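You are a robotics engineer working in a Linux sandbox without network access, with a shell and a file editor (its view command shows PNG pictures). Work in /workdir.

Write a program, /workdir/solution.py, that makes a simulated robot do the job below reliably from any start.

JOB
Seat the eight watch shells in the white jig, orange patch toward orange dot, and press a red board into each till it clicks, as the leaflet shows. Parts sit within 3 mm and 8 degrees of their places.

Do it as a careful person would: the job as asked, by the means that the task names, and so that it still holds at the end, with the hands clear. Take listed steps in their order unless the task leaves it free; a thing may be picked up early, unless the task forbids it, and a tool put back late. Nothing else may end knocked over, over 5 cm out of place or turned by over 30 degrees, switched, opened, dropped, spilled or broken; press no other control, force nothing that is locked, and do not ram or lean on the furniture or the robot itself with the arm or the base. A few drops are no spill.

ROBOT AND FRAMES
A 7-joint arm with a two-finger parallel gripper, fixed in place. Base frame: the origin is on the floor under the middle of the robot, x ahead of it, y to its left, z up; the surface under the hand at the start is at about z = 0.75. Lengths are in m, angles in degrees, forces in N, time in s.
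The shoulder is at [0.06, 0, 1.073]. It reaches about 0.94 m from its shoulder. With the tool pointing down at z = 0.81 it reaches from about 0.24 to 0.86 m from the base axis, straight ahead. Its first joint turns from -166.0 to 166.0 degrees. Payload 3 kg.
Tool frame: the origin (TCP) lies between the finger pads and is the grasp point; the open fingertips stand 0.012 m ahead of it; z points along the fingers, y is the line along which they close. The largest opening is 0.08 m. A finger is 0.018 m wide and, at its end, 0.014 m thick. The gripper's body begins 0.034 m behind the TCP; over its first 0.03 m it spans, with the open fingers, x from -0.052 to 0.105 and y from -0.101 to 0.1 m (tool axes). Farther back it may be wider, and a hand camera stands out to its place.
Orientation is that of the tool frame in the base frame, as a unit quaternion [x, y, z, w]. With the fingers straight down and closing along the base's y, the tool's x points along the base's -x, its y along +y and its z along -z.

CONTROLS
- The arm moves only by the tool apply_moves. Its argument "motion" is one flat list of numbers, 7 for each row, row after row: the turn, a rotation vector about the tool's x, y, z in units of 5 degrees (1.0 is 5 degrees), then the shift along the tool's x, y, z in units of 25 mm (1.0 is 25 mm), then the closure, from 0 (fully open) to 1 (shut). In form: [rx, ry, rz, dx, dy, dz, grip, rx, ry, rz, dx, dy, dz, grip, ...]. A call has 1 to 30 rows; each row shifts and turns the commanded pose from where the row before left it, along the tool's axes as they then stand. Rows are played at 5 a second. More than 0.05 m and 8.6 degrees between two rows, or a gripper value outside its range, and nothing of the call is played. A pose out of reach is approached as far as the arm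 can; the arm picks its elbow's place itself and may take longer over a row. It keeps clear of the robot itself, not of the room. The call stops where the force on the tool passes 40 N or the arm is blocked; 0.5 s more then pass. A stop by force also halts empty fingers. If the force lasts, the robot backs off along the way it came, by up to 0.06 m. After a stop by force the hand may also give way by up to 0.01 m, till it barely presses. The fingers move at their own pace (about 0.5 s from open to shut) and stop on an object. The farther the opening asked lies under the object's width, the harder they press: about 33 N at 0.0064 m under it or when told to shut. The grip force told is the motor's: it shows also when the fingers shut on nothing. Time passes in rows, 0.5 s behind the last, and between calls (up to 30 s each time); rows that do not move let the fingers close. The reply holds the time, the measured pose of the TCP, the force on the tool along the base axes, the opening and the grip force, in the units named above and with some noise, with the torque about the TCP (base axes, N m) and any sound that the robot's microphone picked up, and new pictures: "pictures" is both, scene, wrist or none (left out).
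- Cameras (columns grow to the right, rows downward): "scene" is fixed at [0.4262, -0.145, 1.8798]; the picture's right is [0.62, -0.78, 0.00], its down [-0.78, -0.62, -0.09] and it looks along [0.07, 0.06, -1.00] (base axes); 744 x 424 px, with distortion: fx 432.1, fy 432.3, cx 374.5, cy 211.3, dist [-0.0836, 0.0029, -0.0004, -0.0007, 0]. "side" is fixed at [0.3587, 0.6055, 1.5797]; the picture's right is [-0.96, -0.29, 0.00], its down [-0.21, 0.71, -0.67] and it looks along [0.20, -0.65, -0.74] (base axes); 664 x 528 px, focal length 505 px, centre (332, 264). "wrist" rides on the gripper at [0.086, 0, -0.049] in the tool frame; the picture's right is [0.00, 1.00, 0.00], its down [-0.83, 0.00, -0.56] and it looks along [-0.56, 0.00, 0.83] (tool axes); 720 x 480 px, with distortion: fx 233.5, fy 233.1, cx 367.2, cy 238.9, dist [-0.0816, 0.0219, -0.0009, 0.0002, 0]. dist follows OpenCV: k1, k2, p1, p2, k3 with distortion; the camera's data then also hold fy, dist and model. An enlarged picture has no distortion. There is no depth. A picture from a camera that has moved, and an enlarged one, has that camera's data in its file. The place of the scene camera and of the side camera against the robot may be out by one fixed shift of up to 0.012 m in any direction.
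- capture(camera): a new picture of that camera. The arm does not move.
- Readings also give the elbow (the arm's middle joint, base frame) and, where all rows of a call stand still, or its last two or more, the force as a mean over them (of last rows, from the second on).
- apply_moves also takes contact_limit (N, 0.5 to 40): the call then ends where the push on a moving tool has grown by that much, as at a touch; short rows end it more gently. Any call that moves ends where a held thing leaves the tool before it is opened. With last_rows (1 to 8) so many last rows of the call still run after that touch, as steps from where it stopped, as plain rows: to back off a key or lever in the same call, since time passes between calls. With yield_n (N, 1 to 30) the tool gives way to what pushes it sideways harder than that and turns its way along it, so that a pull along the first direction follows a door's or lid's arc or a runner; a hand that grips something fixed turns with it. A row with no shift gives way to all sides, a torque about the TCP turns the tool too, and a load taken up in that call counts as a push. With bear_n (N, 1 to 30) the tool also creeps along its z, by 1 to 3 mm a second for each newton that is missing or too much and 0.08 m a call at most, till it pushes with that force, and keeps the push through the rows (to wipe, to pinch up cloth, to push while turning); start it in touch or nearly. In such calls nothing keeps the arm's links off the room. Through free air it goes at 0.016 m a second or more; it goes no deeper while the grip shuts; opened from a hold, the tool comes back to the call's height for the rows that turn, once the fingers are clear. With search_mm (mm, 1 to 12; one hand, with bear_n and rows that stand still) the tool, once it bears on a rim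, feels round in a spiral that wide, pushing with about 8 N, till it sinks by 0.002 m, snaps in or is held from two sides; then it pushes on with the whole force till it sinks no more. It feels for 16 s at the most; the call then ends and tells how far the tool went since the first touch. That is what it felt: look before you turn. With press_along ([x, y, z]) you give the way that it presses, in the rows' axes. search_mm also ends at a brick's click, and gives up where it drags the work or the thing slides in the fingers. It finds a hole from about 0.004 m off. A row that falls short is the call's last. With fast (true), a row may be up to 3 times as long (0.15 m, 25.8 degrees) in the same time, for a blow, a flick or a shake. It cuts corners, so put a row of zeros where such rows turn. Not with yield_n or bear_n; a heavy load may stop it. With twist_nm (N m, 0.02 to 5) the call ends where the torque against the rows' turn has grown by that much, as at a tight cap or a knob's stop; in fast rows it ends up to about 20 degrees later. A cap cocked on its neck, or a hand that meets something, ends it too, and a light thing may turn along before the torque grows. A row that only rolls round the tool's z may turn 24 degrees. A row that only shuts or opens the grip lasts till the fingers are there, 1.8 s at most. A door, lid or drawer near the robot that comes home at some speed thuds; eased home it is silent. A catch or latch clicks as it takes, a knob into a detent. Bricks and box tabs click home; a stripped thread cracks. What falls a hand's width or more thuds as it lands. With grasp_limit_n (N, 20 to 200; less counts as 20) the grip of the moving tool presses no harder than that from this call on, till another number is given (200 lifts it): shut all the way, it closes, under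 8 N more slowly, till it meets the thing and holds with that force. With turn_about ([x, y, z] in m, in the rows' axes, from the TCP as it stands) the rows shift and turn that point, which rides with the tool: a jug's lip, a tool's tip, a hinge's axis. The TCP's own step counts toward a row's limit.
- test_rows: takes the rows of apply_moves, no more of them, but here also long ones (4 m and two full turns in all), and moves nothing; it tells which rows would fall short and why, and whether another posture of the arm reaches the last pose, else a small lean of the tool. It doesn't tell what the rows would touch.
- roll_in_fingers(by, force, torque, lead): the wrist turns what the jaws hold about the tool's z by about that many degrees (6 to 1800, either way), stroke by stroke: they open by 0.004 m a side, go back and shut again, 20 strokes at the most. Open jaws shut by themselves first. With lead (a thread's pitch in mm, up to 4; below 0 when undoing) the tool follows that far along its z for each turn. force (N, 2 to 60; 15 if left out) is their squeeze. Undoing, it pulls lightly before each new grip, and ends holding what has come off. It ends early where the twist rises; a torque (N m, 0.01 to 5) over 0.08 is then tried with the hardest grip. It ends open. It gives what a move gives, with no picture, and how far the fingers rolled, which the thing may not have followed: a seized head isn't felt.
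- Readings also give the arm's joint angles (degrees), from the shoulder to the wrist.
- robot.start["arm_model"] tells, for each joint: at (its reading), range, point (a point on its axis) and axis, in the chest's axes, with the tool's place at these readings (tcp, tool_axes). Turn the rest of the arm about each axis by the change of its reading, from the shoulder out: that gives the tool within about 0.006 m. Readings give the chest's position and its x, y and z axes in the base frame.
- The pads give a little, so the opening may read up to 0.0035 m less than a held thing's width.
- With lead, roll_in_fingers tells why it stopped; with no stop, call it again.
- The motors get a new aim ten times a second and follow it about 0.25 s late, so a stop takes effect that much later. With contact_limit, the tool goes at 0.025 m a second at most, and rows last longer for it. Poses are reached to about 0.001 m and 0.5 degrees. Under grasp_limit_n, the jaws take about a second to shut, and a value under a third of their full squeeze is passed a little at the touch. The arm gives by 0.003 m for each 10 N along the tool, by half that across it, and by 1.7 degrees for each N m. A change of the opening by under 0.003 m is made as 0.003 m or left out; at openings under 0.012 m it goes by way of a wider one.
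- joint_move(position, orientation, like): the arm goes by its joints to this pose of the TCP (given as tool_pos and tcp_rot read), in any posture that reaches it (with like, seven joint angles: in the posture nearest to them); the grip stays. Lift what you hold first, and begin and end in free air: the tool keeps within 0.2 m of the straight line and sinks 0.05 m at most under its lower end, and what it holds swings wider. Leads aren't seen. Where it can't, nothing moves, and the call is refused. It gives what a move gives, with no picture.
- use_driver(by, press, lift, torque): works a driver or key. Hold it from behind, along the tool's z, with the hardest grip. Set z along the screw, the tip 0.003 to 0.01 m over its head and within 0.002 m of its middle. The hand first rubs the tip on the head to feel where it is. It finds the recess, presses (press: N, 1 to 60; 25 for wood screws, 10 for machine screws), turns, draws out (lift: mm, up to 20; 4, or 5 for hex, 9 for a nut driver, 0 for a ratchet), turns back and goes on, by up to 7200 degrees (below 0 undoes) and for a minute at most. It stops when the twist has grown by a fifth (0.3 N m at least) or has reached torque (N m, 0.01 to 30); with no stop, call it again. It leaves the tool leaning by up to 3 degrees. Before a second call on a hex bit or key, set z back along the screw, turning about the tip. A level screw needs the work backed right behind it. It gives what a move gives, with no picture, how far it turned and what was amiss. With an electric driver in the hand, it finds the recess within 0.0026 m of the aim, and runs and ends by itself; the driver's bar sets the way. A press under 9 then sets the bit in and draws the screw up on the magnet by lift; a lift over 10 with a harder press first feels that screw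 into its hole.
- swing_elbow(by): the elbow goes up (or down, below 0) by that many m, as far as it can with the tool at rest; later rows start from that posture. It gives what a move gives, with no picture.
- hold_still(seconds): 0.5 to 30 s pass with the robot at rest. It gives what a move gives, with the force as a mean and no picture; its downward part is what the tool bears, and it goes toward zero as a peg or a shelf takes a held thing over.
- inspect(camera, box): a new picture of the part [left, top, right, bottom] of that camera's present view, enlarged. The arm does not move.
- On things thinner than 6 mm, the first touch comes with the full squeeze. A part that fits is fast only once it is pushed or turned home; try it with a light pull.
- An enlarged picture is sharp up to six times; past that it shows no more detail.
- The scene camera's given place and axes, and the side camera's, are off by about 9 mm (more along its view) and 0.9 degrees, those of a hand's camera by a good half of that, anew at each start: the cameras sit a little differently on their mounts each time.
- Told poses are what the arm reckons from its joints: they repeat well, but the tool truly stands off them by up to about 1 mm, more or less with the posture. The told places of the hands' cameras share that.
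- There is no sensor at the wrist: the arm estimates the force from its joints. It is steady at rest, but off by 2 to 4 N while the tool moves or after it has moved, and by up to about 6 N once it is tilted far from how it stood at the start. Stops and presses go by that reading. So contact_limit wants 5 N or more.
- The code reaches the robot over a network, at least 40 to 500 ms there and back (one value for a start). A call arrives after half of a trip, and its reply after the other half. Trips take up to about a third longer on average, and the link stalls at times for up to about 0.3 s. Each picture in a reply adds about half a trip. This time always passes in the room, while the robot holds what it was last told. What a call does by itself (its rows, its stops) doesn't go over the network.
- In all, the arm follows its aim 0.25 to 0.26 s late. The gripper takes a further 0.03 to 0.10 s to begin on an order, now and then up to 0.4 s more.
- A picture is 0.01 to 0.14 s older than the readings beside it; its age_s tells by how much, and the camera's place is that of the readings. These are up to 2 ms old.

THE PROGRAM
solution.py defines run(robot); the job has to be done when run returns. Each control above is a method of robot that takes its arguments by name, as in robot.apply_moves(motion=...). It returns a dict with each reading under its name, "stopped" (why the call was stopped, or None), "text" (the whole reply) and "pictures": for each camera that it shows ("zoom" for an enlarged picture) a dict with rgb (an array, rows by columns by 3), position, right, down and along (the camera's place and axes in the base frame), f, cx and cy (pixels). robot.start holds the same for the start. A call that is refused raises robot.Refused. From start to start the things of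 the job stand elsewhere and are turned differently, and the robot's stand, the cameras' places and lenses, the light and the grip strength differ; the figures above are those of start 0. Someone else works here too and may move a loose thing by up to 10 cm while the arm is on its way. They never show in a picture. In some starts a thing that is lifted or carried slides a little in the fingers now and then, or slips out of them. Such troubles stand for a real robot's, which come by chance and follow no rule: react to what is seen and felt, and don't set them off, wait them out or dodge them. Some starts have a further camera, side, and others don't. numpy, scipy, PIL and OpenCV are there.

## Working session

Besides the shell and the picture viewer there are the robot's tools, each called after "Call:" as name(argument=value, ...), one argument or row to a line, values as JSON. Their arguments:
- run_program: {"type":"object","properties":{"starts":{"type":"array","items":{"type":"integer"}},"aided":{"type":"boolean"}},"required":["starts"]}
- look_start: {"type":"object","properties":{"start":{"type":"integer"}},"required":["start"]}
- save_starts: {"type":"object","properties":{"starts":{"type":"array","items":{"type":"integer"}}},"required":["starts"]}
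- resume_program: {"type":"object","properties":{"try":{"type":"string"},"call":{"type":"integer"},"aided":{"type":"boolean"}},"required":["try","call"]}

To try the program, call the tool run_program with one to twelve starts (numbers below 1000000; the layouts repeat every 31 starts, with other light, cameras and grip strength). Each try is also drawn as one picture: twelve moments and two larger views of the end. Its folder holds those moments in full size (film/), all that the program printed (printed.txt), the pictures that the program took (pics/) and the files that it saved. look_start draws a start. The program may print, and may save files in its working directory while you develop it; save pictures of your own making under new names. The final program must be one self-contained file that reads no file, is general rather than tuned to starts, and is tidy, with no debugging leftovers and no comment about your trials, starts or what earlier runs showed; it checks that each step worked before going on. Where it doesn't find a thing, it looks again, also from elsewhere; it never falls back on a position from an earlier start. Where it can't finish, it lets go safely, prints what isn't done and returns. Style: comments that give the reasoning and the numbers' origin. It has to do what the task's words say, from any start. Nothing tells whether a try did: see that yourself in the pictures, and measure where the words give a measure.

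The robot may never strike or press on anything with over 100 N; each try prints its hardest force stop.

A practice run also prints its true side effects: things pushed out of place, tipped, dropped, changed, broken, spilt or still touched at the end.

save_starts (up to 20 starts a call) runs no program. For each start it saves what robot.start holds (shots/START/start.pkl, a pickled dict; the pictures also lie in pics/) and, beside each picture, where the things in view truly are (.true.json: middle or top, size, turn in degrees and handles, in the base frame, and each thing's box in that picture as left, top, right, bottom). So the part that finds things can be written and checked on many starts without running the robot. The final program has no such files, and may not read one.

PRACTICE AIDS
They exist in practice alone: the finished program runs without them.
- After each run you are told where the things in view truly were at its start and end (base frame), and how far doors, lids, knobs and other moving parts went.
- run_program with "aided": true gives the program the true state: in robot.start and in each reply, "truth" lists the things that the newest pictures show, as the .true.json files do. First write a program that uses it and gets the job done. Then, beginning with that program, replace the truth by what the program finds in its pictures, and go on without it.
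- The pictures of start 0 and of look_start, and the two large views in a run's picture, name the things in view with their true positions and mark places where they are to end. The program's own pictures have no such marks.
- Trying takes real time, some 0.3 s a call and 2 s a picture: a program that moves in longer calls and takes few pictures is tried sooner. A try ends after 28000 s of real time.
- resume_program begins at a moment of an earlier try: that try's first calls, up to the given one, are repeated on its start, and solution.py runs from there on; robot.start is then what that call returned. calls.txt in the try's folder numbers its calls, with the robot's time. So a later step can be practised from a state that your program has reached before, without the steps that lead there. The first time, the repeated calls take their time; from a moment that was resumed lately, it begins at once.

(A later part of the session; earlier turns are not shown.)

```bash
HOVER = 55 * MM  # From this far back the camera sees a part whole, past the fingertips.


def hand_points(opening, kind=None, held=None):
    """Points on the hand and on what it holds, in the tool's frame."""
    load = [carry(held, kind.body)] if kind else []
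    return np.vstack([HAND_POINTS, finger_points(opening)] + load)


class Job:
    def __init__(self, robot):
        self.robot, self.arm = robot, Arm(robot)
        self.grips = {kind: all_grips(kind) for kind in (SHELL, BOARD)}
        self.jig = self.terrain = None
        self.home = self.arm.tool
        self.parts = []           # All that are known, but for the one in the hand.
        self.load = None          # The part in the hand, posed in the tool's frame.
        self.failed_grips = []    # Tool poses that were tried in vain.
        self.surveys = 0
        self.surveyed = False     # Whether the loose parts lie where they were last seen.

    # ------------------------------------------------------------ getting about

    def hand(self):
        load = (self.load.kind, self.load.pose) if self.load else ()
        return hand_points(self.arm.opening, *load)

    def heights(self, without=None):
        return self.terrain.with_parts([part for part in self.parts if part is not without])

    def travel(self, goal):
        """Go up, across and down to a pose. The way is kept low, so that a part that slips
        falls only a few cm, but over anything loose, which may have been moved."""
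        arm, points = self.arm, self.hand()
        heights = cv2.dilate(np.maximum(self.heights(), self.terrain.table + 0.04), np.ones((21, 21)))
        straight = np.array([arm.aim] + line(arm.aim, goal, 0.025, arm.whole_turns(goal)))
        bulge = np.sin(np.linspace(0, np.pi, len(straight)))[:, None] * self.jig[:3, 1]
        routes = []
        for bow in (0, -0.06, 0.06, -0.14, 0.14):  # To get round the leaflet or the robot's base.
            route = pose(place=bow * bulge) @ straight
            swept = carry(route, points)
            lifts = (self.terrain.under(swept, heights) - swept[..., 2]).max(axis=1) + 0.008
            route[:, 2, 3] = np.maximum(route[:, 2, 3], (route[:, 2, 3] + lifts).max())
            cost = 300 * abs(bow) + 600 * ramp(lifts.max()) + np.minimum(strain(route), 2000).mean()
            routes.append((cost, list(route)))
        route = min(routes, key=lambda entry: entry[0])[1]
        corners = [arm.aim, route[0], *route, route[-1], goal, goal]  # Doubled where it turns.
        arm.run_through([row for a, b in zip(corners, corners[1:]) for row in line(a, b, 0.035)])
        arm.raise_elbow()

    def rise(self, by=0.045):
        self.arm.move(shift(z=by) @ self.arm.tool)

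    # ------------------------------------------------------------ looking

    def find_jig(self):
        """Find the jig, first toward the table's middle as the scene camera shows it, and
        calibrate the wrist camera on it."""
        arm = self.arm
        scene = View(self.robot.capture(camera="scene")["pictures"]["scene"])
        table = blobs(colours(scene.rgb)["table"], 3000)
        middle = np.median(scene.on_plane(np.vstack(table)[::20], TABLE_Z), axis=0) if table \
            else arm.tool[:3, 3]
        for turn, reach in ((0, 0.53), (0, 0.44), (25, 0.5), (-25, 0.5), (50, 0.5), (-50, 0.5)):
            goal = (shift(*SHOULDER[:2]) @ spin("z", heading(middle - SHOULDER) + turn)
                    @ shift(reach, 0, TABLE_Z + 0.24) @ DOWN)
            arm.run_through(line(arm.aim, goal, 0.035, arm.whole_turns(goal)) + [goal])
            jig = spot_jig(arm.picture())
            if jig is not None:
                break
        else:
            raise Trouble("the jig isn't to be seen")
        self.jig, self.terrain = jig, Terrain(jig)
        # Turns about the vertical show the camera's sideways error, leans its error in height.
        views = []
        for yaw, pitch, roll, height in ((90, 0, 18, 0.11), (90, 0, -18, 0.11), (180, 25, 0, 0.13),
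                                         (170, 0, 0, 0.13), (90, 0, 0, 0.11), (10, 25, 0, 0.13),
                                         (0, 0, 0, 0.07)):
            self.travel(jig @ shift(z=height) @ spin("z", yaw) @ DOWN @ spin("y", pitch) @ spin("x", roll))
            views.append(arm.picture())
        arm.correction, self.jig = calibrate(views, jig)
        self.terrain = Terrain(self.jig)
        self.home = self.jig @ shift(0, -0.1, 0.3) @ spin("z", 90) @ DOWN

    def look_at(self, kind, point, tries=2):
        """The pose of a part of this kind near a point, from close by, or None. Glare or a
        battery may hide it, so each further try is from another side."""
        tools = np.concatenate([shift(*point) @ spin("z", np.arange(0, 360, 15)) @ DOWN @ shift(x, 0, -z)
                                for x, z in ((0, 0.12), (0.07, 0.13), (0.15, 0.2))])
        heights, points = self.heights(), self.hand()
        costs = (strain(tools) + 300 * norm(tools[:, :3, 3] - point, axis=1)
                 + 0.05 * angle(tools[:, :3, 0], self.arm.tool[:3, 0]))
        for _ in range(tries):
            index, _ = cheapest(
                costs, lambda i: 20 * self.terrain.crowding(carry(tools[i], points), heights))
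            if index is None:
                break
            self.travel(tools[index])
            share, frame = search(self.arm.close_up(point, 0.04), kind, point, 0.025)
            if share > GOOD_FIT:
                return frame
            costs += 100 * (angle(tools[:, :3, 0], tools[index, :3, 0]) < 80)
        return None

    def survey(self):
        """Map the table from above, and look closely at all that may be a loose part."""
        self.arm.open(FULL_OPENING)
        # The fingers pass over the leaflet's top. Each survey is from somewhat other places.
        aside, back = ((0, 0.1), (0.05, 0.15), (-0.05, 0.06))[self.surveys % 3]
        self.surveys += 1
        views = []
        for x in (0, -0.3, 0.3):
            self.travel(self.jig @ shift(x + aside, -back, 0.36) @ spin("z", 90) @ DOWN)
            views.append(self.arm.picture())
        self.terrain = Terrain(self.jig, views)
        self.parts = [part for part in self.parts if part.nest is not None]
        # Of several sightings of one thing, that from the nearest camera is kept.
        sightings = sorted(((norm(point - view.pose[:3, 3]), kind, point) for view in views
                            for kind, point in self.terrain.sightings(view)), key=lambda s: s[0])
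        waiting = []
        for _, kind, point in sightings:
            if not any(kind is other and norm(point - place) < 0.022 for other, place in waiting):
                waiting.append((kind, point))
        while waiting:
            # Boards come first, since their dark pieces may have been taken for shells.
            waiting.sort(key=lambda s: (s[0] is SHELL, norm(s[1] - self.arm.tool[:3, 3])))
            kind, point = waiting.pop(0)
            known = any(norm(part.body - point, axis=1).min() < 0.01 if kind is SHELL
                        else part.kind is BOARD and norm((part.place - point)[:2]) < 0.018
                        for part in self.parts)
            if not known and sum(part.kind is kind for part in self.parts) < len(NESTS):
                self.note(kind, self.look_at(kind, point))
        self.surveyed = True

    def note(self, kind, frame):
        """Enter a part that was seen at this pose, if any; gives its entry."""
        if frame is None:
            return None
        part = next((part for part in self.parts
                     if part.kind is kind and apart(part.pose, frame)[0] < 0.01), None)
        if part is None:
            part = Part(kind, frame)
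            self.parts.append(part)
        part.pose = frame
        part.nest = next((nest for nest in range(len(NESTS)) if self.sits(kind, frame, nest)), None)
        return part

    def sits(self, kind, frame, nest):
        """Whether a part at this pose is down in that nest. The limits are its play there and
        the error of measuring; on a guide or a rim it would be 3.5 mm higher or tilted."""
        local = inv(self.jig @ NESTS[nest] @ shift(z=kind.seat_z)) @ frame
        return (norm(local[:2, 3]) < 2.5 * MM and abs(local[2, 3]) < 1.8 * MM
                and tilt(local) < 3.5 and abs(heading(local[:3, 0])) < 7)

    def seated(self, kind, nest):
        return next((part for part in self.parts if part.kind is kind and part.nest == nest), None)

    def look_again(self, kind, guess, within=0.012):
        """The pose of a part that is in view from where the hand is, or None."""
        return locate(self.arm.close_up(guess[:3, 3], 0.02 + within), kind, guess, within)

    def check_load(self):
        """Measure how the part lies in the fingers; tells whether it was seen."""
        if not self.arm.holding:
            raise Trouble(f"the {self.load.kind.name} slipped out of the fingers")
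        frame = self.look_again(self.load.kind, self.arm.tool @ self.load.pose, 0.015)
        if frame is not None:
            self.load.pose = inv(self.arm.tool) @ frame
        return frame is not None

    # ------------------------------------------------------------ taking and putting down

    def best_grip(self, part):
        """The best grip on a part as it lies, and its cost."""
        grips, heights = self.grips[part.kind], self.heights(without=part)
        tools = part.pose @ np.array([grip.tool for grip in grips])
        costs = (np.array([grip.cost for grip in grips]) + 0.2 * (180 - tilt(tools))
                 + np.maximum(strain(tools), strain(tools @ shift(z=-HOVER))))
        for failed in self.failed_grips:
            costs += 35 * ((norm(tools[:, :3, 3] - failed[:3, 3], axis=1) < 0.012)
                           & (norm(tools[:, :3, :3] - failed[:3, :3], axis=(1, 2)) < 0.4))
        way_in = pose(place=np.outer((0, -0.012, -HOVER), UP))
        index, cost = cheapest(costs, lambda i: self.terrain.crowding(
            carry(tools[i] @ way_in, hand_points(grips[i].opening)).reshape(-1, 3), heights))
        # Lifting it would throw over a part that leans on it, so that one should go first.
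        for other in self.parts:
            if other is not part and norm(other.place - part.place) < 0.07:
                gaps = other.body[:, None] - part.body
                over = gaps[norm(gaps[..., :2], axis=2) < 3 * MM, 2]
                cost += 300 * (len(over) > 0 and over.mean() > 0)
        return (None if index is None else grips[index]), cost

    def pick(self, parts):
        """Take the easiest of these parts and lift it."""
        arm = self.arm
        part, (grip, _) = min(((part, self.best_grip(part)) for part in parts), key=lambda p: p[1][1])
        for _ in range(3):
            if grip is None:
                raise Trouble(f"no grip reaches the {part.kind.name} at {part.place.round(2)}")
            arm.open(grip.opening)
            self.failed_grips.append(part.pose @ grip.tool)  # Struck off again if it works.
            self.travel(part.pose @ grip.tool @ shift(z=-HOVER))
            self.failed_grips.pop()
            frame = self.look_again(part.kind, part.pose)
            if frame is None:
                frame = self.look_at(part.kind, part.place)
            if frame is None or apart(frame, part.pose)[0] > 6 * MM:
                raise Trouble(f"the {part.kind.name} is no longer where it was")
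            part.pose = frame
            grip, _ = self.best_grip(part)
            if grip and apart(arm.tool, part.pose @ grip.tool)[1] < 15:
                break
        if grip is None:
            raise Trouble(f"no grip reaches the {part.kind.name} at {part.place.round(2)}")
        tool = part.pose @ grip.tool
        self.failed_grips.append(tool)
        if abs(arm.opening - grip.opening) > MM:
            arm.open(grip.opening)
        distance, turn = apart(arm.tool, tool @ shift(z=-HOVER))
        if distance > 6 * MM or turn > 4:
            self.travel(tool @ shift(z=-HOVER))
        arm.move(tool @ shift(z=-0.02))
        if arm.feel(tool) > 2 * MM:
            raise Trouble(f"the hand touched something on its way to the {part.kind.name}")
        arm.open(0)
        if not arm.holding or abs(arm.opening - grip.width) > 3 * MM:
            arm.open(grip.opening)
            raise Trouble(f"the fingers didn't get hold of the {part.kind.name}")
        self.failed_grips.pop()
        self.parts.remove(part)
        self.load = Part(part.kind, grip.held)
        arm.move(shift(z=0.008) @ arm.tool, step=2 * MM)
        self.rise(0.025)

    def release(self):
        """Let go and draw back; gives the pose that the part should have."""
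        frame = self.arm.tool @ self.load.pose
        self.arm.open(self.arm.opening + 2 * self.load.kind.play)
        self.load = None
        self.arm.move(self.arm.tool @ shift(z=-0.015), step=4 * MM)
        self.arm.move(self.arm.aim @ shift(z=0.015 - HOVER))
        return frame

    def set_aside(self):
        """Put the part in the hand on a free spot of the table, where it is easy to take."""
        kind, terrain, heights = self.load.kind, self.terrain, self.heights()
        free = cv2.distanceTransform(np.uint8(heights < terrain.table + MM), cv2.DIST_L2, 5) * MM
        # The table reaches 350 mm in front of the jig and 550 to its sides.
        spots = carry(self.jig, lattice(range(-420, 421, 20), range(-280, 101, 20), [-PLATE / MM]))
        spots = spots[terrain.under(spots, free) > 0.052]
        frames = (pose(self.jig[:3, :3], spots)[:, None] @ spin("z", np.arange(0, 360, 45))).reshape(-1, 4, 4)
        tools, next_tools = frames @ inv(self.load.pose), frames @ shift(*kind.grip_at) @ DOWN
        costs = strain(tools) + 3 * strain(next_tools) + 0.02 * angle(frames[:, :3, 0], self.jig[:3, 0])
        costs += 40 * sum(norm(frames[:, :3, 3] - end[:3, 3], axis=1) for end in (self.jig, self.arm.tool))
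        points, next_points = self.hand(), hand_points(0.04) - (0, 0, kind.grip_depth)
        index, _ = cheapest(costs, lambda i: 5 * terrain.crowding(
            np.vstack([carry(tools[i], points), carry(next_tools[i], next_points)]) + 4 * MM * UP, heights))
        if index is None:
            raise Trouble(f"there is no spot to put the {kind.name} down")
        self.travel(shift(z=0.03) @ tools[index])
        self.check_load()
        self.arm.move(shift(z=0.012) @ frames[index] @ inv(self.load.pose))
        self.arm.feel(frames[index] @ inv(self.load.pose), MM)
        frame = self.release()
        seen = self.look_again(kind, frame)
        part = self.note(kind, self.look_at(kind, frame[:3, 3]) if seen is None else seen)
        if part is None:
            raise Trouble(f"the {kind.name} isn't where it was put down")
        return part

    # ------------------------------------------------------------ assembling

    def fits_as_held(self, nest):
        """Whether the part can go in as it is held: the hand about upright, its fingers in
        the gaps of the nest, and the camera on the side from which it sees part and seat."""
        tool = NESTS[nest] @ shift(z=self.load.kind.seat_z) @ inv(self.load.pose)
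        return (angle(tool[:3, 1], np.array([0, 1, 0])) < 15 and tilt(tool) > 152
                and np.isfinite(strain(self.jig @ tool) + self.terrain.crowding(
                    carry(self.jig @ tool, hand_points(self.arm.opening + 6 * MM)), self.heights())))

    def find_seat(self, kind, nest):
        """Where the part has to go, measured in the posture that will put it there: the arm's
        errors of up to 1 mm change with its posture, and the fits have no more play than that."""
        seat = self.jig @ NESTS[nest]
        # Up and back, so that the part in the hand doesn't hide its seat.
        self.travel(seat @ shift(0.022, 0, 0.055) @ inv(self.load.pose))
        if kind is SHELL:
            view = self.arm.picture()
            floor = sample(view.rgb, view.project(carry(seat, lattice(range(-16, 13, 2), range(-14, 15, 2), [0])))[None])
            if np.mean(colours(floor)["pale"] & (floor[..., 1] > 0.5 * floor[..., 1].max())) < 0.9:
                raise Trouble("something lies in the nest")
            dots = [(n, pixel) for n, pixel in measure_dots(view, self.jig)
                    if norm(DOTS[n] - DOTS[nest]) < 0.11]
            # The pull toward no shift is a dot's error, 0.15 mm, over the arm's, 0.6 mm.
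            fit = least_squares(lambda x: np.r_[dot_misses(view, shift(*x * MM) @ self.jig, dots), x / 4],
                                np.zeros(3))
            return shift(*fit.x * MM) @ seat
        shell = self.seated(SHELL, nest)
        frame = self.look_again(SHELL, shell.pose, 0.008)
        if frame is None or not self.sits(SHELL, frame, nest):
            shell.nest = None
            raise Trouble("the shell isn't free in its nest")
        return levelled(frame) @ shift(*BOARD_AIM)

    def put_in(self, nest):
        """Lower the part in the hand into its nest and let go of it there."""
        arm, kind = self.arm, self.load.kind
        seat = self.find_seat(kind, nest)
        for _ in range(4):
            arm.move(shift(z=0.013) @ seat @ inv(self.load.pose))
            if not (self.check_load() and self.fits_as_held(nest)):
                break
            # Rims and guides stand 4 mm over the seat; the last correction is made above them.
            arm.move(shift(z=0.007) @ seat @ inv(self.load.pose), step=2 * MM)
            arm.feel(seat @ inv(self.load.pose), MM, force=7)
            if not self.check_load():
                break
            local = inv(seat) @ arm.tool @ self.load.pose
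            if local[2, 3] < 1.3 * MM and tilt(local) < 3:
                part = self.note(kind, self.look_again(kind, self.release(), 0.008))
                if part is None or part.nest != nest:
                    raise Trouble(f"the {kind.name} didn't stay in its seat")
                return
        raise Trouble(f"the {kind.name} doesn't go in as it is held")

    def press(self, board):
        """Press a board with the shut fingers until it clicks."""
        arm = self.arm
        # The shut fingertips are 26 x 18 mm and only fit lengthwise into the shell.
        on_top = shift(z=BOARD_TOP + TIP) @ spin("z", 90) @ DOWN
        self.travel(shift(z=0.045) @ levelled(board.pose) @ on_top)
        arm.open(0)
        nest, frame = board.nest, self.look_again(BOARD, board.pose, 0.008)
        if frame is None or not self.sits(BOARD, frame, nest):
            board.nest = None
            raise Trouble("the board doesn't lie in its shell")
        touch = levelled(frame) @ on_top
        arm.move(shift(z=0.005) @ touch)
        arm.heard, idle = "", arm.reading["ft_force"][2]
        # The arm gives by 1 mm for 2 to 3 N. Push fits take up to 25 N; it stops itself at 40.
        for depth in np.arange(2, 20, 1.5) * MM:
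            free = arm.follow(line(arm.aim, shift(z=-depth) @ touch, 1.6 * MM), pressing=True)
            board.clicked = "snap" in arm.heard or "click" in arm.heard
            if board.clicked or not free or arm.reading["ft_force"][2] - idle > 33:
                break
        arm.move(shift(z=0.03) @ touch, step=6 * MM)
        if not board.clicked:
            raise Trouble("the board didn't click")

    def loose(self, kind=None):
        return [part for part in self.parts if part.nest is None and kind in (None, part.kind)]

    def in_the_way(self):
        """Loose parts on the plate, or where the last batteries and the fingers stand out over it."""
        return [part for part in self.loose() if np.any(np.all(
            abs(carry(inv(self.jig), part.body)[:, :2] - (0.008, 0)) < (0.142, 0.076), axis=1))]

    def is_done(self, kind, nest):
        part = self.seated(kind, nest)
        return part is not None and (kind is SHELL or part.clicked)

    def fill(self, kind, nest):
        """Get a part of this kind into that nest; a board is also pressed home."""
        if not self.surveyed:
            self.survey()
        for _ in range(len(self.in_the_way())):
            self.pick(self.in_the_way())
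            self.check_load()
            self.set_aside()
        if not self.seated(kind, nest):
            choice = self.loose(kind)
            if not choice:
                raise Trouble(f"no loose {kind.name} is to be seen")
            for _ in range(3):
                self.pick(choice)
                if self.check_load() and self.fits_as_held(nest):
                    break
                choice = [self.set_aside()]
            else:
                raise Trouble(f"the {kind.name} can't be held as it has to go in")
            self.put_in(nest)
        if kind is BOARD:
            self.press(self.seated(BOARD, nest))

    def check_nests(self):
        """Look at each finished module once more."""
        for board in [part for part in self.parts if part.clicked]:
            frame = self.look_at(BOARD, board.place, tries=3)
            if frame is None or not self.sits(BOARD, frame, board.nest):
                self.parts.remove(board)
                raise Trouble("a board has left its seat")

    def free_hand(self):
        """After a mishap: put down what is held, and draw the hand back."""
        arm = self.arm
        try:
            self.rise(0.03)
            if abs(arm.reading["joint angles"][4]) > 110 or arm.reading["joint angles"][5] < 3:
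                arm.unwind(self.home)  # The wrist has flipped over.
            if self.load and arm.holding:
                self.check_load()
                self.set_aside()
        except (Trouble, self.robot.Refused) as trouble:
            print(f"While freeing the hand: {trouble}.")
            if self.load and arm.holding:  # Down where it is, until it touches.
                arm.feel(shift(z=self.terrain.table - arm.tool[2, 3]) @ arm.tool, force=6)
                arm.open(arm.opening + 8 * MM)
                arm.follow(line(arm.aim, arm.aim @ shift(z=-HOVER), 5 * MM))
        self.load = None

    def work(self):
        """Go through the leaflet's steps; gives those that are left."""
        steps = [(SHELL, 0), (BOARD, 0), *product((SHELL, BOARD), range(1, len(NESTS)))]
        failures, calibrated = Counter(), False
        while sum(failures.values()) < 30:
            step = next(((kind, nest) for kind, nest in steps
                         if not self.is_done(kind, nest) and failures[kind, nest] < 6
                         and (kind is SHELL or self.seated(SHELL, nest))), None)
            try:
                if not calibrated:
                    self.find_jig()
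                    calibrated = True
                if step is None:
                    self.check_nests()
                    self.travel(self.home)
                    break
                self.fill(*step)
            except (Trouble, self.robot.Refused) as trouble:
                print(f"Trouble: {trouble}.")
                failures[step] += 1
                self.surveyed = False
                self.free_hand()
        return [step for step in steps if not self.is_done(*step)]


def run(robot):
    left = Job(robot).work()
    if left:
        print("Not done:", ", ".join(f"{kind.name} in nest {nest + 1}" for kind, nest in left))
    else:
        print("All eight shells are seated, and each board has clicked home.")
E
python3 - <<'E'
s=open('/workdir/src/a_vision.py').read()
def rep(a,b):
    global s
    assert a in s,a
    s=s.replace(a,b)
rep("""    put in with first. body: points on its hull. seat_z: its height over the nest's floor.""",
"""    put in with first. play: the gap at each open finger. body: points on its hull.
    seat_z: its height over the nest's floor.""")
rep("""    seat_z = 0.0
""","""    play, seat_z = 3 * MM, 0.0
""")
rep("""    seat_z = 4.3 * MM
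""","""    play, seat_z = 4.5 * MM, 4.7 * MM  # It lies at 5.1 mm and clicks down to 4.3.
""")
rep("""GOOD_FIT = 0.55""","""BOARD_TOP = 2.8 * MM  # Its highest pieces, which take the press.
# Where a board is let go in its shell: on the catches, a little away from the key post.
BOARD_AIM = np.array([0.15, -0.1, 5.1]) * MM
GOOD_FIT = 0.55""")
open('/workdir/src/a_vision.py','w').write(s)
E
cat > dev/debug.py <<'E'


# ======== practice-only logging ========
import time as _time, traceback as _tb, pickle as _pk
np.set_printoptions(suppress=True, linewidth=200)
_J = []
def _t(): return '%6.1f' % _J[0].arm.reading['time_s'] if _J else ''
def _p(T): return 'None' if T is None else '%s yaw %.1f tilt %.1f' % ((T[:3,3]*1000).round(1), heading(T[:3,0]), tilt(T))
_N = [0]
def _wrap(cls, name, after=None, before=None):
    f = getattr(cls, name) if isinstance(cls, type) else cls[name]
    def g(*a, **k):
        if before: print(_t(), '#%d' % _N[0], name, '>', before(*a, **k))
        r = f(*a, **k)
        if after:
            s = after(r, *a, **k)
            if s is not None: print(_t(), '#%d' % _N[0], '  ', name, s)
        return r
    if isinstance(cls, type): setattr(cls, name, g)
    else: cls[name] = g
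_S = [0]
_rf = refine
def refine(*a, **k):
    r = _rf(*a, **k); _S[0] = max(_S[0], r[0]); return r
def _share():
    s = _S[0]; _S[0] = 0; return 'share %.2f' % s
_wrap(Job, '__init__', lambda r, s, robot: _J.append(s))
_wrap(Job, 'fill', before=lambda s, k, n: '======== %s %d' % (k.name, n))
_wrap(Job, 'look_at', lambda r, s, k, p, **kw: '%s near %s: %s %s' % (k.name, p.round(3), _p(r), _share()))
_wrap(Job, 'look_again', lambda r, s, k, g, *a: '%s: %s %s | vs guess %s' % (k.name, _p(r), _share(), '' if r is None else _p(inv(g) @ r)))
_wrap(Job, 'pick', lambda r, s, parts: 'held %s w %.1f joints %s' % (_p(inv(s.load.pose) @ DOWN), s.arm.opening*1000, s.arm.reading['joint angles']))
_wrap(Job, 'set_aside', lambda r, s: _p(r.pose), before=lambda s: 'ASIDE')
_wrap(Job, 'find_seat', lambda r, s, k, n: 'vs nest ' + _p(inv(s.jig @ NESTS[n]) @ r) + str(s.arm.reading['joint angles']))
_wrap(Job, 'note', lambda r, s, k, f: None if r is None or r.nest is None else 'IN NEST %d %s %s' % (r.nest, k.name, _p(inv(s.jig @ NESTS[r.nest]) @ f)))
def _sv(r, s):
    h = s.heights(); cv2.imwrite('map%d.png' % s.surveys, np.uint8(np.clip((h - s.terrain.table) * 7000 + 30, 0, 255))[::-1])
    _pk.dump(dict(jig=s.jig, corr=s.arm.correction, heights=cv2.imencode('.png', np.uint16(s.terrain.heights*10000))[1], parts=[(p.kind.name, p.pose, p.nest) for p in s.parts]), open('survey%d.pkl' % s.surveys, 'wb'))
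    return 'SURVEY blue %s leaflet %s parts %s' % ([_p(b) for b in s.terrain.blue], None if s.terrain.leaflet is None else s.terrain.leaflet[:2].round(3).tolist(), Counter(p.kind.name for p in s.parts))
_wrap(Job, 'survey', _sv)
_wrap(Arm, 'feel', lambda r, s, g, *a, **k: 'left %s F %s %s' % (((s.tool[:3,3]-g[:3,3])*1000).round(1), s.reading['ft_force'], s.reading['stopped'] or ''))
def _fo(r, s, poses, pressing=False, **k):
    R = s.reading
    if R['stopped'] or R.get('heard'): return 'stopped=%s heard=%s F %s at %s j %s' % (R['stopped'], R.get('heard'), R['ft_force'], R['tool_pos'], R['joint angles'])
_wrap(Arm, 'follow', _fo)
_wrap(globals(), 'spot_jig', lambda r, v: _p(r))
def _cal(r, views, jig):
    out = 'corr %s %s jig %s' % (Rotation.from_matrix(r[0][:3,:3]).as_rotvec(degrees=True).round(2), (r[0][:3,3]*1000).round(2), _p(r[1]))
    for v in views:
        d = measure_dots(v, r[1]); m = dot_misses(v, r[1], d).reshape(-1, 2)
        out += '\n      %d dots' % len(d) + ('' if not d else ' mean %s sd %s' % (m.mean(0).round(2), m.std(0).round(2)))
    return out
_wrap(globals(), 'calibrate', _cal)
class _R:
    def __init__(s, r): s.r = r; s.start = r.start; s.Refused = r.Refused
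    def __getattr__(s, n):
        def f(**k):
            _N[0] += 1; return getattr(s.r, n)(**k)
        return f
_run = run
def run(robot):
    t = _time.time(); c = _time.process_time()
    _run(_R(robot)); print('real', round(_time.time() - t), 'cpu', round(_time.process_time() - c))
E
cat > mk.sh <<'E'
#!/bin/sh
# mk.sh [extra files]: builds solution.py
cd /workdir; cat src/a_vision.py src/b_arm.py src/c_place.py src/d_job.py > dev/sol.py; cat dev/sol.py "$@" > solution.py; python3 -m py_compile solution.py && wc -l dev/sol.py; rm -rf __pycache__
E
chmod +x mk.sh; ./mk.sh dev/debug.py; cd dev; python3 - <<'E'
import time,pickle
from sol import *
for k in (SHELL,BOARD):
    t=time.time(); g=all_grips(k); print(k.name,len(g),time.time()-t, Counter(round(x.width,4) for x in g))
    b=min(g,key=lambda x:x.cost); print(b)
for i in range(16):
    s=pickle.load(open(f'/workdir/shots/{i}/start.pkl','rb'))
    T=pose(Rotation.from_quat(s['tcp_rot']).as_matrix(),s['tool_pos'])
    sc=View(s['pictures']['scene']); tb=blobs(colours(sc.rgb)['table'],3000); m=np.median(sc.on_plane(np.vstack(tb)[::20],.75),axis=0)
    j=spot_jig(View(s['pictures']['wrist']))
    print(i,np.round(posture(T),2),s['joint angles'][4:],m.round(2),None if j is None else (j[:3,3].round(3),heading(j[:3,0]).round(1)))
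E
```

```text
1323 dev/sol.py
shell 1200 0.3596324920654297 Counter({0.032: 600, 0.038: 600})
Grip(tool=array([[-1.    ,  0.    ,  0.    ,  0.    ],
       [ 0.    ,  1.    ,  0.    ,  0.    ],
       [ 0.    ,  0.    , -1.    ,  0.0133],
       [ 0.    ,  0.    ,  0.    ,  1.    ]]), held=array([[-1.    , -0.    , -0.    , -0.    ],
       [ 0.    ,  1.    ,  0.    ,  0.    ],
       [-0.    , -0.    , -1.    ,  0.0133],
       [ 0.    ,  0.    ,  0.    ,  1.    ]]), opening=np.float64(0.038), width=0.032, cost=np.float64(0.0))
board 1180 0.3535194396972656 Counter({0.0036: 600, 0.016: 580})
Grip(tool=array([[-1.    ,  0.    ,  0.    ,  0.0272],
       [ 0.    ,  1.    ,  0.    ,  0.    ],
       [ 0.    ,  0.    , -1.    ,  0.02  ],
       [ 0.    ,  0.    ,  0.    ,  1.    ]]), held=array([[-1.    , -0.    , -0.    ,  0.0272],
       [ 0.    ,  1.    ,  0.    ,  0.    ],
       [-0.    , -0.    , -1.    ,  0.02  ],
       [ 0.    ,  0.    ,  0.    ,  1.    ]]), opening=np.float64(0.024999999999999998), width=0.016, cost=np.float64(0.0))
0 [  0.33   0.13  48.44 -32.35] [-18.6, 50.6, -18.2] [ 0.53 -0.04  0.75] (array([ 0.603, -0.044,  0.762]), np.float64(-88.3))
1 [ 0.28  0.   58.84 38.54] [0.0, 58.8, 38.5] [ 0.56 -0.01  0.75] (array([0.611, 0.054, 0.762]), np.float64(-90.3))
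2 [ 0.35  0.   52.28 -3.56] [-0.5, 52.3, -3.2] [ 0.69 -0.13  0.75] None
3 [ 0.36  0.   49.1  -1.81] [-0.5, 49.1, -1.4] [0.46 0.38 0.75] None
4 [  0.32   0.    62.93 -30.63] [-8.8, 63.6, -23.3] [ 0.6  -0.22  0.75] None
5 [  0.32   0.    59.6  -29.8 ] [-11.0, 60.5, -20.9] [0.53 0.19 0.75] None
6 [2.900e-01 6.000e-02 6.166e+01 2.707e+01] [0.1, 61.7, 27.0] [0.48 0.18 0.75] (array([0.616, 0.055, 0.762]), np.float64(-89.9))
7 [ 0.35  0.   53.39 25.59] [0.4, 53.4, 25.3] [ 0.52 -0.04  0.75] (array([0.605, 0.155, 0.762]), np.float64(-90.5))
8 [ 0.3   0.   60.02 -0.96] [-0.3, 59.9, -0.7] [0.59 0.09 0.75] (array([0.662, 0.057, 0.762]), np.float64(-90.3))
9 [2.800e-01 6.000e-02 4.986e+01 6.844e+01] [0.1, 49.9, 68.4] [0.52 0.08 0.75] None
10 [ 0.36  0.   65.85 72.05] [0.4, 65.8, 71.7] [0.53 0.23 0.75] None
11 [ 0.32  0.   59.02 38.15] [0.7, 59.0, 37.5] [ 0.56 -0.11  0.75] (array([0.616, 0.001, 0.762]), np.float64(-90.4))
12 [  0.39   0.    62.34 -18.12] [-0.7, 62.4, -17.5] [0.58 0.11 0.75] None
13 [  0.34   0.16  51.1  -33.44] [-19.1, 53.5, -18.9] [0.55 0.27 0.75] None
14 [  0.39   0.    65.04 -27.48] [-0.9, 65.0, -26.7] [ 0.6  -0.28  0.75] None
15 [  0.32   0.    58.91 -28.96] [-10.9, 59.7, -20.2] [0.47 0.23 0.75] None
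```

Call:
run_program(
  starts=[1],
)

```text
start 1: the program ran to its end; ended at 2342 s after 1289 calls; force stops 0; side effects: none; picture: runs/008_start1/film.png
truly, at the start (base frame, m): bare watch shell middle [0.542, 0.483, 0.759], turned -106.0 degrees; bare watch shell middle [0.512, 0.415, 0.759], turned -113.0 degrees; bare watch shell middle [0.593, 0.46, 0.759], turned 56.0 degrees; bare watch shell middle [0.563, 0.392, 0.759], turned -116.0 degrees; bare watch shell middle [0.644, 0.438, 0.759], turned -125.0 degrees; bare watch shell middle [0.614, 0.37, 0.759], turned 70.0 degrees; bare watch shell middle [0.695, 0.415, 0.759], turned -115.0 degrees; bare watch shell middle [0.666, 0.347, 0.759], turned -104.0 degrees; red watch board middle [0.472, -0.222, 0.761], turned 15.0 degrees; red watch board middle [0.84, -0.28, 0.761], turned 73.0 degrees; red watch board middle [0.484, -0.009, 0.761], turned -16.0 degrees; red watch board middle [0.636, -0.15, 0.762], turned 78.0 degrees; red watch board middle [0.75, -0.065, 0.761], turned 47.0 degrees; red watch board middle [0.506, -0.103, 0.766], turned -162.0 degrees; red watch board middle [0.743, -0.387, 0.762], turned -15.0 degrees; red watch board middle [0.529, -0.344, 0.77], turned -132.0 degrees
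truly, at the end (base frame, m): bare watch shell middle [0.575, 0.158, 0.771], turned -90.0 degrees; bare watch shell middle [0.575, -0.053, 0.771], turned -90.0 degrees; bare watch shell middle [0.645, 0.158, 0.771], turned -90.0 degrees; bare watch shell middle [0.575, 0.088, 0.771], turned -90.0 degrees; bare watch shell middle [0.575, 0.018, 0.771], turned -90.0 degrees; bare watch shell middle [0.645, 0.088, 0.771], turned -90.0 degrees; bare watch shell middle [0.451, -0.367, 0.755], turned -90.0 degrees; bare watch shell middle [0.645, 0.018, 0.771], turned -90.0 degrees; red watch board middle [0.637, 0.151, 0.781], turned -90.0 degrees; red watch board middle [0.568, -0.06, 0.781], turned -90.0 degrees; red watch board middle [0.638, 0.01, 0.781], turned -90.0 degrees; red watch board middle [0.568, 0.081, 0.781], turned -90.0 degrees; red watch board middle [0.443, -0.374, 0.765], turned -90.0 degrees; red watch board middle [0.567, 0.01, 0.781], turned -90.0 degrees; red watch board middle [0.568, 0.151, 0.781], turned -91.0 degrees; red watch board middle [0.638, 0.08, 0.781], turned -90.0 degrees
]: None share 0.00
2261.2 #1241    survey SURVEY blue ['[600.4 407.1 749.8] yaw 157.9 tilt 0.0', '[ 650.1 -274.7  749.8] yaw 0.1 tilt 0.0'] leaflet [[0.818, 0.266, 0.75], [0.817, -0.164, 0.75]] parts Counter({'board': 8, 'shell': 7})
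2272.0 #1245    look_again board: [510.9 273.  749.7] yaw -0.0 tilt 0.2 share 0.88 | vs guess [-0.8  0.3  0. ] yaw 0.0 tilt 0.2
2276.6 #1247    feel left [ 0.3 -0.5 -0.6] F [-2.0, -1.1, 1.2] 
2281.3 #1250    pick held [27.2  0.  20. ] yaw 0.0 tilt 0.0 w 16.4 joints [36.2, 27.4, -6.1, 126.2, 7.2, 26.9, 24.4]
2281.3 #1251    look_again board: [510.2 272.1 784. ] yaw 1.4 tilt 4.4 share 0.84 | vs guess [-0.5 -0.   1.9] yaw 1.4 tilt 4.0
2289.1 #1255    look_again shell: [575.4 -53.3 765.6] yaw -89.8 tilt 0.2 share 0.95 | vs guess [ 0.6  0.3 -0.3] yaw 0.0 tilt 0.1
2289.1 #1255    find_seat vs nest [1.5 0.1 4.9] yaw 0.1 tilt 0.0[14.2, 21.3, -23.6, 130.9, 9.6, 31.7, 75.1]
2291.2 #1257    look_again board: [575.5 -54.  782.8] yaw -89.6 tilt 0.4 share 0.80 | vs guess [ 0.   0.1 -0.4] yaw 0.0 tilt 0.3
2295.2 #1259    feel left [0.4 0.1 0.2] F [-0.5, -1.0, 5.5] 
2295.2 #1260    look_again board: [575.1 -53.5 770.5] yaw -90.0 tilt 0.5 share 0.81 | vs guess [ 0.1 -0.6 -0.4] yaw -0.1 tilt 0.5
2300.5 #1264    look_again board: [575.7 -53.2 770.7] yaw -89.8 tilt 0.3 share 0.82 | vs guess [-0.3  0.5  0.2] yaw 0.2 tilt 0.6
2300.5 #1264    note IN NEST 7 board [1.2 0.4 4.9] yaw 0.1 tilt 0.3
2306.9 #1267    look_again board: [575.4 -52.5 771. ] yaw -89.9 tilt 0.0 share 0.83 | vs guess [-0.7 -0.3  0.3] yaw -0.1 tilt 0.3
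2314.4 #1273    follow stopped=None heard=snap F [-6.6, 0.3, 16.2] at [0.5758, -0.0528, 0.7844] j [-2.1, 26.5, -3.2, 132.3, 4.0, 21.3, -8.7]
2320.5 #1276    look_at board near [0.645 0.158 0.769]: [645.1 158.3 769.8] yaw -89.8 tilt 0.7 share 0.84
2323.3 #1278    look_at board near [0.645 0.087 0.771]: [645.7  88.1 769.5] yaw -90.1 tilt 0.8 share 0.86
2326.2 #1280    look_at board near [0.645 0.017 0.77 ]: [645.7  17.5 769.7] yaw -90.0 tilt 0.5 share 0.87
2329.8 #1282    look_at board near [0.575 0.159 0.77 ]: [575.7 158.6 769.8] yaw -91.2 tilt 0.4 share 0.88
2332.7 #1284    look_at board near [0.575 0.088 0.771]: [575.6  88.4 769.8] yaw -90.0 tilt 0.6 share 0.87
2335.5 #1286    look_at board near [0.575 0.017 0.77 ]: [575.5  17.8 769.6] yaw -89.9 tilt 0.8 share 0.85
2338.4 #1288    look_at board near [ 0.576 -0.053  0.771]: [575.7 -52.4 769.8] yaw -89.9 tilt 0.9 share 0.84
Not done: shell in nest 4, board in nest 4
real 1314 cpu 64
```

```bash
cd /workdir && head -90 runs/008_start1/printed.txt | cut -c1-190; grep -n -E "Trouble|While|=====|ASIDE" runs/008_start1/printed.txt | cut -c1-150
```

```text
   4.1 #3    spot_jig [612.8  52.8 762. ] yaw -90.2 tilt 0.0
  33.9 #19    calibrate corr [ 0.03 -0.15 -0.33] [ 0.71 -1.59 -2.21] jig [610.1  53.  761.8] yaw -89.9 tilt 0.0
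      6 dots mean [-0.06 -0.06] sd [0.03 0.02]
      6 dots mean [ 0.01 -0.03] sd [0.03 0.07]
      6 dots mean [-0.    0.01] sd [0.03 0.01]
      4 dots mean [-0.09  0.01] sd [0.03 0.05]
      6 dots mean [ 0.14 -0.02] sd [0.07 0.03]
      8 dots mean [-0.01 -0.01] sd [0.03 0.04]
      6 dots mean [0.02 0.11] sd [0.05 0.06]
  33.9 #19 fill > ======== shell 0
  58.1 #30    look_at board near [ 0.468 -0.214  0.758]: [ 463.3 -216.8  749.8] yaw 15.1 tilt 0.3 share 0.86
  61.4 #32    look_at board near [ 0.52  -0.106  0.758]: [ 518.8 -105.9  758.8] yaw -161.8 tilt 23.9 share 0.90
  64.7 #34    look_at board near [0.483 0.002 0.758]: [479.    0.3 750.4] yaw -16.2 tilt 0.1 share 0.90
  68.7 #36    look_at board near [ 0.625 -0.156  0.758]: [ 626.9 -157.3  751.9] yaw 78.2 tilt 7.4 share 0.88
  72.1 #38    look_at board near [ 0.738 -0.059  0.758]: [739.1 -65.  750.1] yaw 47.5 tilt 0.1 share 0.86
  76.2 #40    look_at board near [ 0.827 -0.28   0.758]: [ 829.7 -284.9  749.9] yaw 73.2 tilt 0.2 share 0.84
  79.2 #42    look_at board near [ 0.741 -0.373  0.758]: [ 737.4 -375.1  753.6] yaw -14.5 tilt 13.3 share 0.85
  83.1 #44    look_at board near [ 0.543 -0.342  0.758]: [ 542.  -340.1  764. ] yaw -132.0 tilt 26.8 share 0.89
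  92.3 #48    look_at shell near [ 0.562 -0.103  0.758]: None share 0.34
 100.0 #52    look_at shell near [ 0.633 -0.103  0.758]: None share 0.33
 111.4 #57    look_at shell near [0.607 0.309 0.758]: None share 0.19
 114.1 #59    look_at shell near [0.611 0.358 0.758]: [614.5 369.5 753.7] yaw 70.0 tilt 0.2 share 1.00
 116.9 #61    look_at shell near [0.672 0.367 0.758]: [665.7 347.2 753.9] yaw -104.0 tilt 0.1 share 1.00
 119.6 #63    look_at shell near [0.691 0.405 0.758]: [695.5 414.9 753.8] yaw -115.2 tilt 0.1 share 1.00
 122.4 #65    look_at shell near [0.648 0.456 0.758]: [644.2 437.7 753.6] yaw -124.5 tilt 0.1 share 1.00
 125.0 #67    look_at shell near [0.598 0.456 0.758]: [592.7 460.  753.7] yaw 55.7 tilt 0.2 share 1.00
 127.8 #69    look_at shell near [0.564 0.399 0.758]: [563.  392.3 753.9] yaw -115.8 tilt 0.1 share 1.00
 136.6 #74    look_at shell near [0.552 0.331 0.758]: None share 0.00
 143.5 #78    look_at shell near [0.508 0.349 0.758]: None share 0.00
 147.0 #80    look_at shell near [0.547 0.502 0.758]: [541.8 482.5 753.7] yaw -106.3 tilt 0.2 share 1.00
 147.0 #80    survey SURVEY blue ['[601.5 407.9 749.8] yaw 157.9 tilt 0.0', '[ 650.6 -274.9  749.8] yaw 180.0 tilt 0.0'] leaflet [[0.815, 0.262, 0.75], [0.819, -0.168, 0.75]] parts Counter({
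 152.8 #83    look_again shell: [592.8 460.1 753.8] yaw 55.7 tilt 0.2 share 0.98 | vs guess [ 0.1 -0.   0.2] yaw -0.0 tilt 0.3
 157.4 #85    feel left [ 0.2 -0.2 -0.2] F [-0.1, -1.5, 2.1] 
 162.3 #88    pick held [ 0.   0.  13.3] yaw 0.0 tilt 0.0 w 32.0 joints [48.4, 48.1, -9.0, 88.1, 9.2, 44.5, -20.0]
 162.3 #89    look_again shell: [592.7 459.8 786.4] yaw 55.7 tilt 0.2 share 0.98 | vs guess [-0.1  0.4 -0.1] yaw 0.1 tilt 0.2
 169.9 #92    find_seat vs nest [ 0.1  0.1 -0.2] yaw 0.0 tilt 0.0[23.4, 29.4, -10.3, 116.2, 9.1, 35.3, 97.0]
 171.9 #94    look_again shell: [645.  157.5 777.9] yaw -90.1 tilt 0.1 share 0.91 | vs guess [-0.1 -0.4 -0. ] yaw -0.0 tilt 0.1
 176.2 #96    feel left [0.3 0.1 0.2] F [0.7, 1.0, 1.7] 
 176.2 #97    look_again shell: [645.7 157.8 765.9] yaw -89.6 tilt 0.3 share 0.92 | vs guess [0.3 0.4 0. ] yaw -0.1 tilt 0.4
 181.5 #101    look_again shell: [645.7 158.  765.6] yaw -89.6 tilt 0.1 share 0.96 | vs guess [-0.2  0.  -0.3] yaw 0.0 tilt 0.4
 181.5 #101    note IN NEST 0 shell [ 0.   0.7 -0.3] yaw 0.3 tilt 0.1
 181.5 #101 fill > ======== board 0
 189.6 #105    look_again board: [ 462.9 -216.7  749.9] yaw 15.1 tilt 0.4 share 0.88 | vs guess [-0.3  0.2  0.1] yaw -0.0 tilt 0.5
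 194.4 #107    feel left [ 0.4 -0.2  0.5] F [-0.5, 0.2, 1.4] 
 199.6 #110    pick held [27.5  0.  20.9] yaw 0.0 tilt 6.0 w 16.4 joints [-20.2, 20.3, -5.0, 137.3, -4.9, 27.7, -35.4]
 199.6 #111    look_again board: [ 462.6 -217.2  783.8] yaw 16.3 tilt 3.7 share 0.88 | vs guess [-0.9  0.   0.5] yaw 1.4 tilt 3.2
 204.7 #113    look_again shell: [645.8 157.8 765.6] yaw -89.7 tilt 0.1 share 0.95 | vs guess [0.2 0.1 0. ] yaw -0.1 tilt 0.2
 204.7 #113    find_seat vs nest [0.4 0.7 4.9] yaw 0.3 tilt 0.0[19.4, 28.1, -9.6, 116.0, 14.1, 38.4, 90.7]
 206.8 #115    look_again board: [645.8 157.2 784.4] yaw -89.7 tilt 0.2 share 0.81 | vs guess [ 0.3  0.1 -0. ] yaw -0.1 tilt 0.1
 211.2 #117    feel left [-0.5  0.1  0.7] F [-0.6, 0.9, 2.0] 
 211.2 #118    look_again board: [645.4 157.8 771.1] yaw -89.6 tilt 0.5 share 0.83 | vs guess [ 0.1  0.1 -0.3] yaw 0.1 tilt 0.6
 216.5 #122    look_again board: [645.3 158.  770.2] yaw -89.6 tilt 0.6 share 0.87 | vs guess [-0.3 -0.1 -0.9] yaw 0.0 tilt 0.2
 216.5 #122    note IN NEST 0 board [0.  0.3 4.3] yaw 0.4 tilt 0.6
 223.0 #125    look_again board: [645.1 158.4 771.1] yaw -89.7 tilt 0.1 share 0.83 | vs guess [-0.4 -0.3  0.9] yaw -0.1 tilt 0.7
 232.3 #133    follow stopped=None heard=snap F [-4.5, -0.8, 21.4] at [0.6457, 0.1586, 0.7843] j [11.1, 36.2, 4.0, 113.3, -4.9, 30.6, 18.3]
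 234.7 #134 fill > ======== shell 1
 239.8 #137    look_again shell: [614.2 369.8 753.6] yaw 70.0 tilt 0.2 share 1.00 | vs guess [ 0.2  0.4 -0.1] yaw -0.0 tilt 0.1
 244.7 #139    feel left [0.3 0.  0.7] F [0.0, 0.1, 3.1] 
 249.6 #142    pick held [ 0.   0.  13.3] yaw 0.0 tilt 0.0 w 32.0 joints [17.3, 43.6, 18.0, 98.7, -19.5, 40.6, -24.3]
 249.6 #143    look_again shell: [614.1 369.5 787. ] yaw 70.0 tilt 0.3 share 0.95 | vs guess [-0.1  0.1 -0.6] yaw 0.1 tilt 0.3
 255.9 #145    find_seat vs nest [ 0.3  0.  -0.1] yaw 0.0 tilt 0.0[20.0, 28.1, -13.3, 118.8, 11.4, 34.0, 88.4]
 258.0 #147    look_again shell: [645.5  88.8 778.1] yaw -90.1 tilt 0.4 share 0.93 | vs guess [-0.6  0.3 -0.3] yaw -0.0 tilt 0.4
 262.0 #149    feel left [-0.4  0.4 -0.1] F [0.0, 0.5, 1.2] 
 262.0 #150    look_again shell: [644.7  87.8 765.6] yaw -90.1 tilt 0.2 share 0.91 | vs guess [ 0.3 -0.  -0. ] yaw -0.0 tilt 0.1
 267.3 #154    look_again shell: [644.8  87.7 766.5] yaw -90.1 tilt 0.2 share 0.94 | vs guess [0.1 0.1 0.9] yaw 0.0 tilt 0.0
 267.3 #154    note IN NEST 1 shell [ 0.3 -0.3  0.7] yaw -0.2 tilt 0.2
 267.3 #154 fill > ======== shell 2
 272.9 #157    look_again shell: [666.2 347.  753.5] yaw -104.1 tilt 0.2 share 0.99 | vs guess [ 0.1  0.6 -0.5] yaw -0.0 tilt 0.2
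 277.7 #159    feel left [-0.2 -0.7  0. ] F [-1.1, 0.8, 2.6] 
 282.8 #162    pick held [ 1.5  0.  14.9] yaw 0.0 tilt 12.0 w 32.0 joints [38.2, 44.4, -10.2, 96.8, 28.3, 33.8, 112.6]
 282.8 #163    look_again shell: [666.5 346.3 787.9] yaw -104.1 tilt 0.1 share 0.96 | vs guess [-0.   0.7 -0.5] yaw 0.2 tilt 0.3
 288.0 #165    find_seat vs nest [ 0.3  0.1 -0.2] yaw 0.0 tilt 0.0[9.7, 28.0, -12.2, 118.0, 29.2, 38.3, 65.3]
 290.0 #167    look_again shell: [644.4  17.5 778.9] yaw -90.0 tilt 0.2 share 0.92 | vs guess [ 0.  -0.4 -0.1] yaw -0.1 tilt 0.2
 294.2 #169    feel left [ 0.  -0.4  0.3] F [0.6, -0.2, 1.6] 
 294.2 #170    look_again shell: [645.6  17.6 766.1] yaw -90.1 tilt 0.3 share 0.88 | vs guess [-0.2  0.2  0.1] yaw -0.0 tilt 0.1
 299.5 #174    look_again shell: [645.6  17.6 765.7] yaw -89.9 tilt 0.3 share 0.97 | vs guess [-0.   0.1 -0.3] yaw 0.1 tilt 0.4
 299.5 #174    note IN NEST 2 shell [ 0.5  0.5 -0.1] yaw -0.0 tilt 0.3
 299.5 #174 fill > ======== shell 3
 306.2 #177    look_again shell: [696.1 414.7 753.5] yaw -115.2 tilt 0.2 share 0.99 | vs guess [-0.   0.6 -0.3] yaw 0.0 tilt 0.2
 310.9 #179    feel left [-0.2 -0.2 -0.5] F [-0.5, 0.2, 1.4] 
 315.6 #182    pick held [ 2.8  0.  15.9] yaw 0.0 tilt 24.0 w 32.0 joints [41.0, 51.6, -9.8, 86.9, 44.9, 27.3, 113.5]
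 315.6 #183    look_again shell: [697.  414.3 786.4] yaw -115.1 tilt 0.1 share 0.95 | vs guess [0.2 0.3 0.1] yaw -0.0 tilt 0.1
 321.8 #185    find_seat vs nest [ 0.  -0.2 -0.2] yaw 0.0 tilt 0.0[-0.1, 30.9, -13.0, 112.5, 40.7, 50.2, 48.4]
 323.8 #187    look_again shell: [645.3 -52.  778.1] yaw -89.8 tilt 0.2 share 0.94 | vs guess [ 0.1  0.  -0.2] yaw -0.0 tilt 0.2
 328.0 #189    feel left [-0.   0.4  0.7] F [0.7, 0.6, 1.1] 
 328.0 #190    look_again shell: [645.1 -51.5 766.5] yaw -89.8 tilt 0.3 share 0.96 | vs guess [-0.1  0.2  0.1] yaw 0.1 tilt 0.4
 333.4 #194    look_again shell: [645.  -51.7 765.7] yaw -89.8 tilt 0.2 share 0.97 | vs guess [ 0.2 -0.1 -0.9] yaw -0.0 tilt 0.2
 333.4 #194    note IN NEST 3 shell [-0.3 -0.3 -0.2] yaw 0.2 tilt 0.2
 333.4 #194 fill > ======== shell 4
 341.5 #197    look_again shell: [542.4 482.4 753.4] yaw -106.3 tilt 0.1 share 0.98 | vs guess [-0.1  0.6 -0.3] yaw 0.0 tilt 0.1
10:  33.9 #19 fill > ======== shell 0
42: 181.5 #101 fill > ======== board 0
56: 234.7 #134 fill > ======== shell 1
67: 267.3 #154 fill > ======== shell 2
78: 299.5 #174 fill > ======== shell 3
89: 333.4 #194 fill > ======== shell 4
100: 369.0 #215 fill > ======== shell 5
110:Trouble: stopped in row 5: the held thing left the tool; the commanded pose is now the measured one.
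111: 401.9 #235 fill > ======== shell 5
133: 531.6 #299 set_aside > ASIDE
148: 577.5 #327 fill > ======== shell 6
153: 594.7 #336 set_aside > ASIDE
168: 647.7 #367 fill > ======== shell 7
169:Trouble: no loose shell is to be seen.
170: 649.6 #368 fill > ======== shell 7
192:Trouble: no loose shell is to be seen.
193: 782.1 #441 fill > ======== shell 7
212:Trouble: no loose shell is to be seen.
213: 896.5 #501 fill > ======== shell 7
238:1035.0 #574 set_aside > ASIDE
253:1091.1 #606 fill > ======== board 1
267:1144.0 #639 fill > ======== board 2
281:1191.5 #670 fill > ======== board 3
295:1246.0 #704 fill > ======== board 4
309:1300.0 #737 fill > ======== board 5
323:1354.1 #769 fill > ======== board 6
337:1407.1 #802 fill > ======== board 7
345:Trouble: the board doesn't go in as it is held.
347:1439.0 #820 set_aside > ASIDE
352:1453.7 #828 fill > ======== board 7
360:1504.3 #851 set_aside > ASIDE
388:Trouble: the board doesn't go in as it is held.
390:1561.4 #893 set_aside > ASIDE
395:1579.3 #903 fill > ======== board 3
404:Trouble: the shell isn't free in its nest.
406:1637.8 #931 set_aside > ASIDE
411:1653.1 #939 fill > ======== shell 3
422:Trouble: no loose shell is to be seen.
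423:1721.6 #973 fill > ======== shell 3
435:Trouble: no loose shell is to be seen.
436:1820.6 #1024 fill > ======== shell 3
445:Trouble: no loose shell is to be seen.
446:1897.1 #1061 fill > ======== shell 3
460:Trouble: no loose shell is to be seen.
461:2004.2 #1114 fill > ======== shell 3
474:Trouble: no loose shell is to be seen.
475:2106.0 #1166 fill > ======== shell 3
483:Trouble: no loose shell is to be seen.
484:2173.6 #1198 fill > ======== board 7
```

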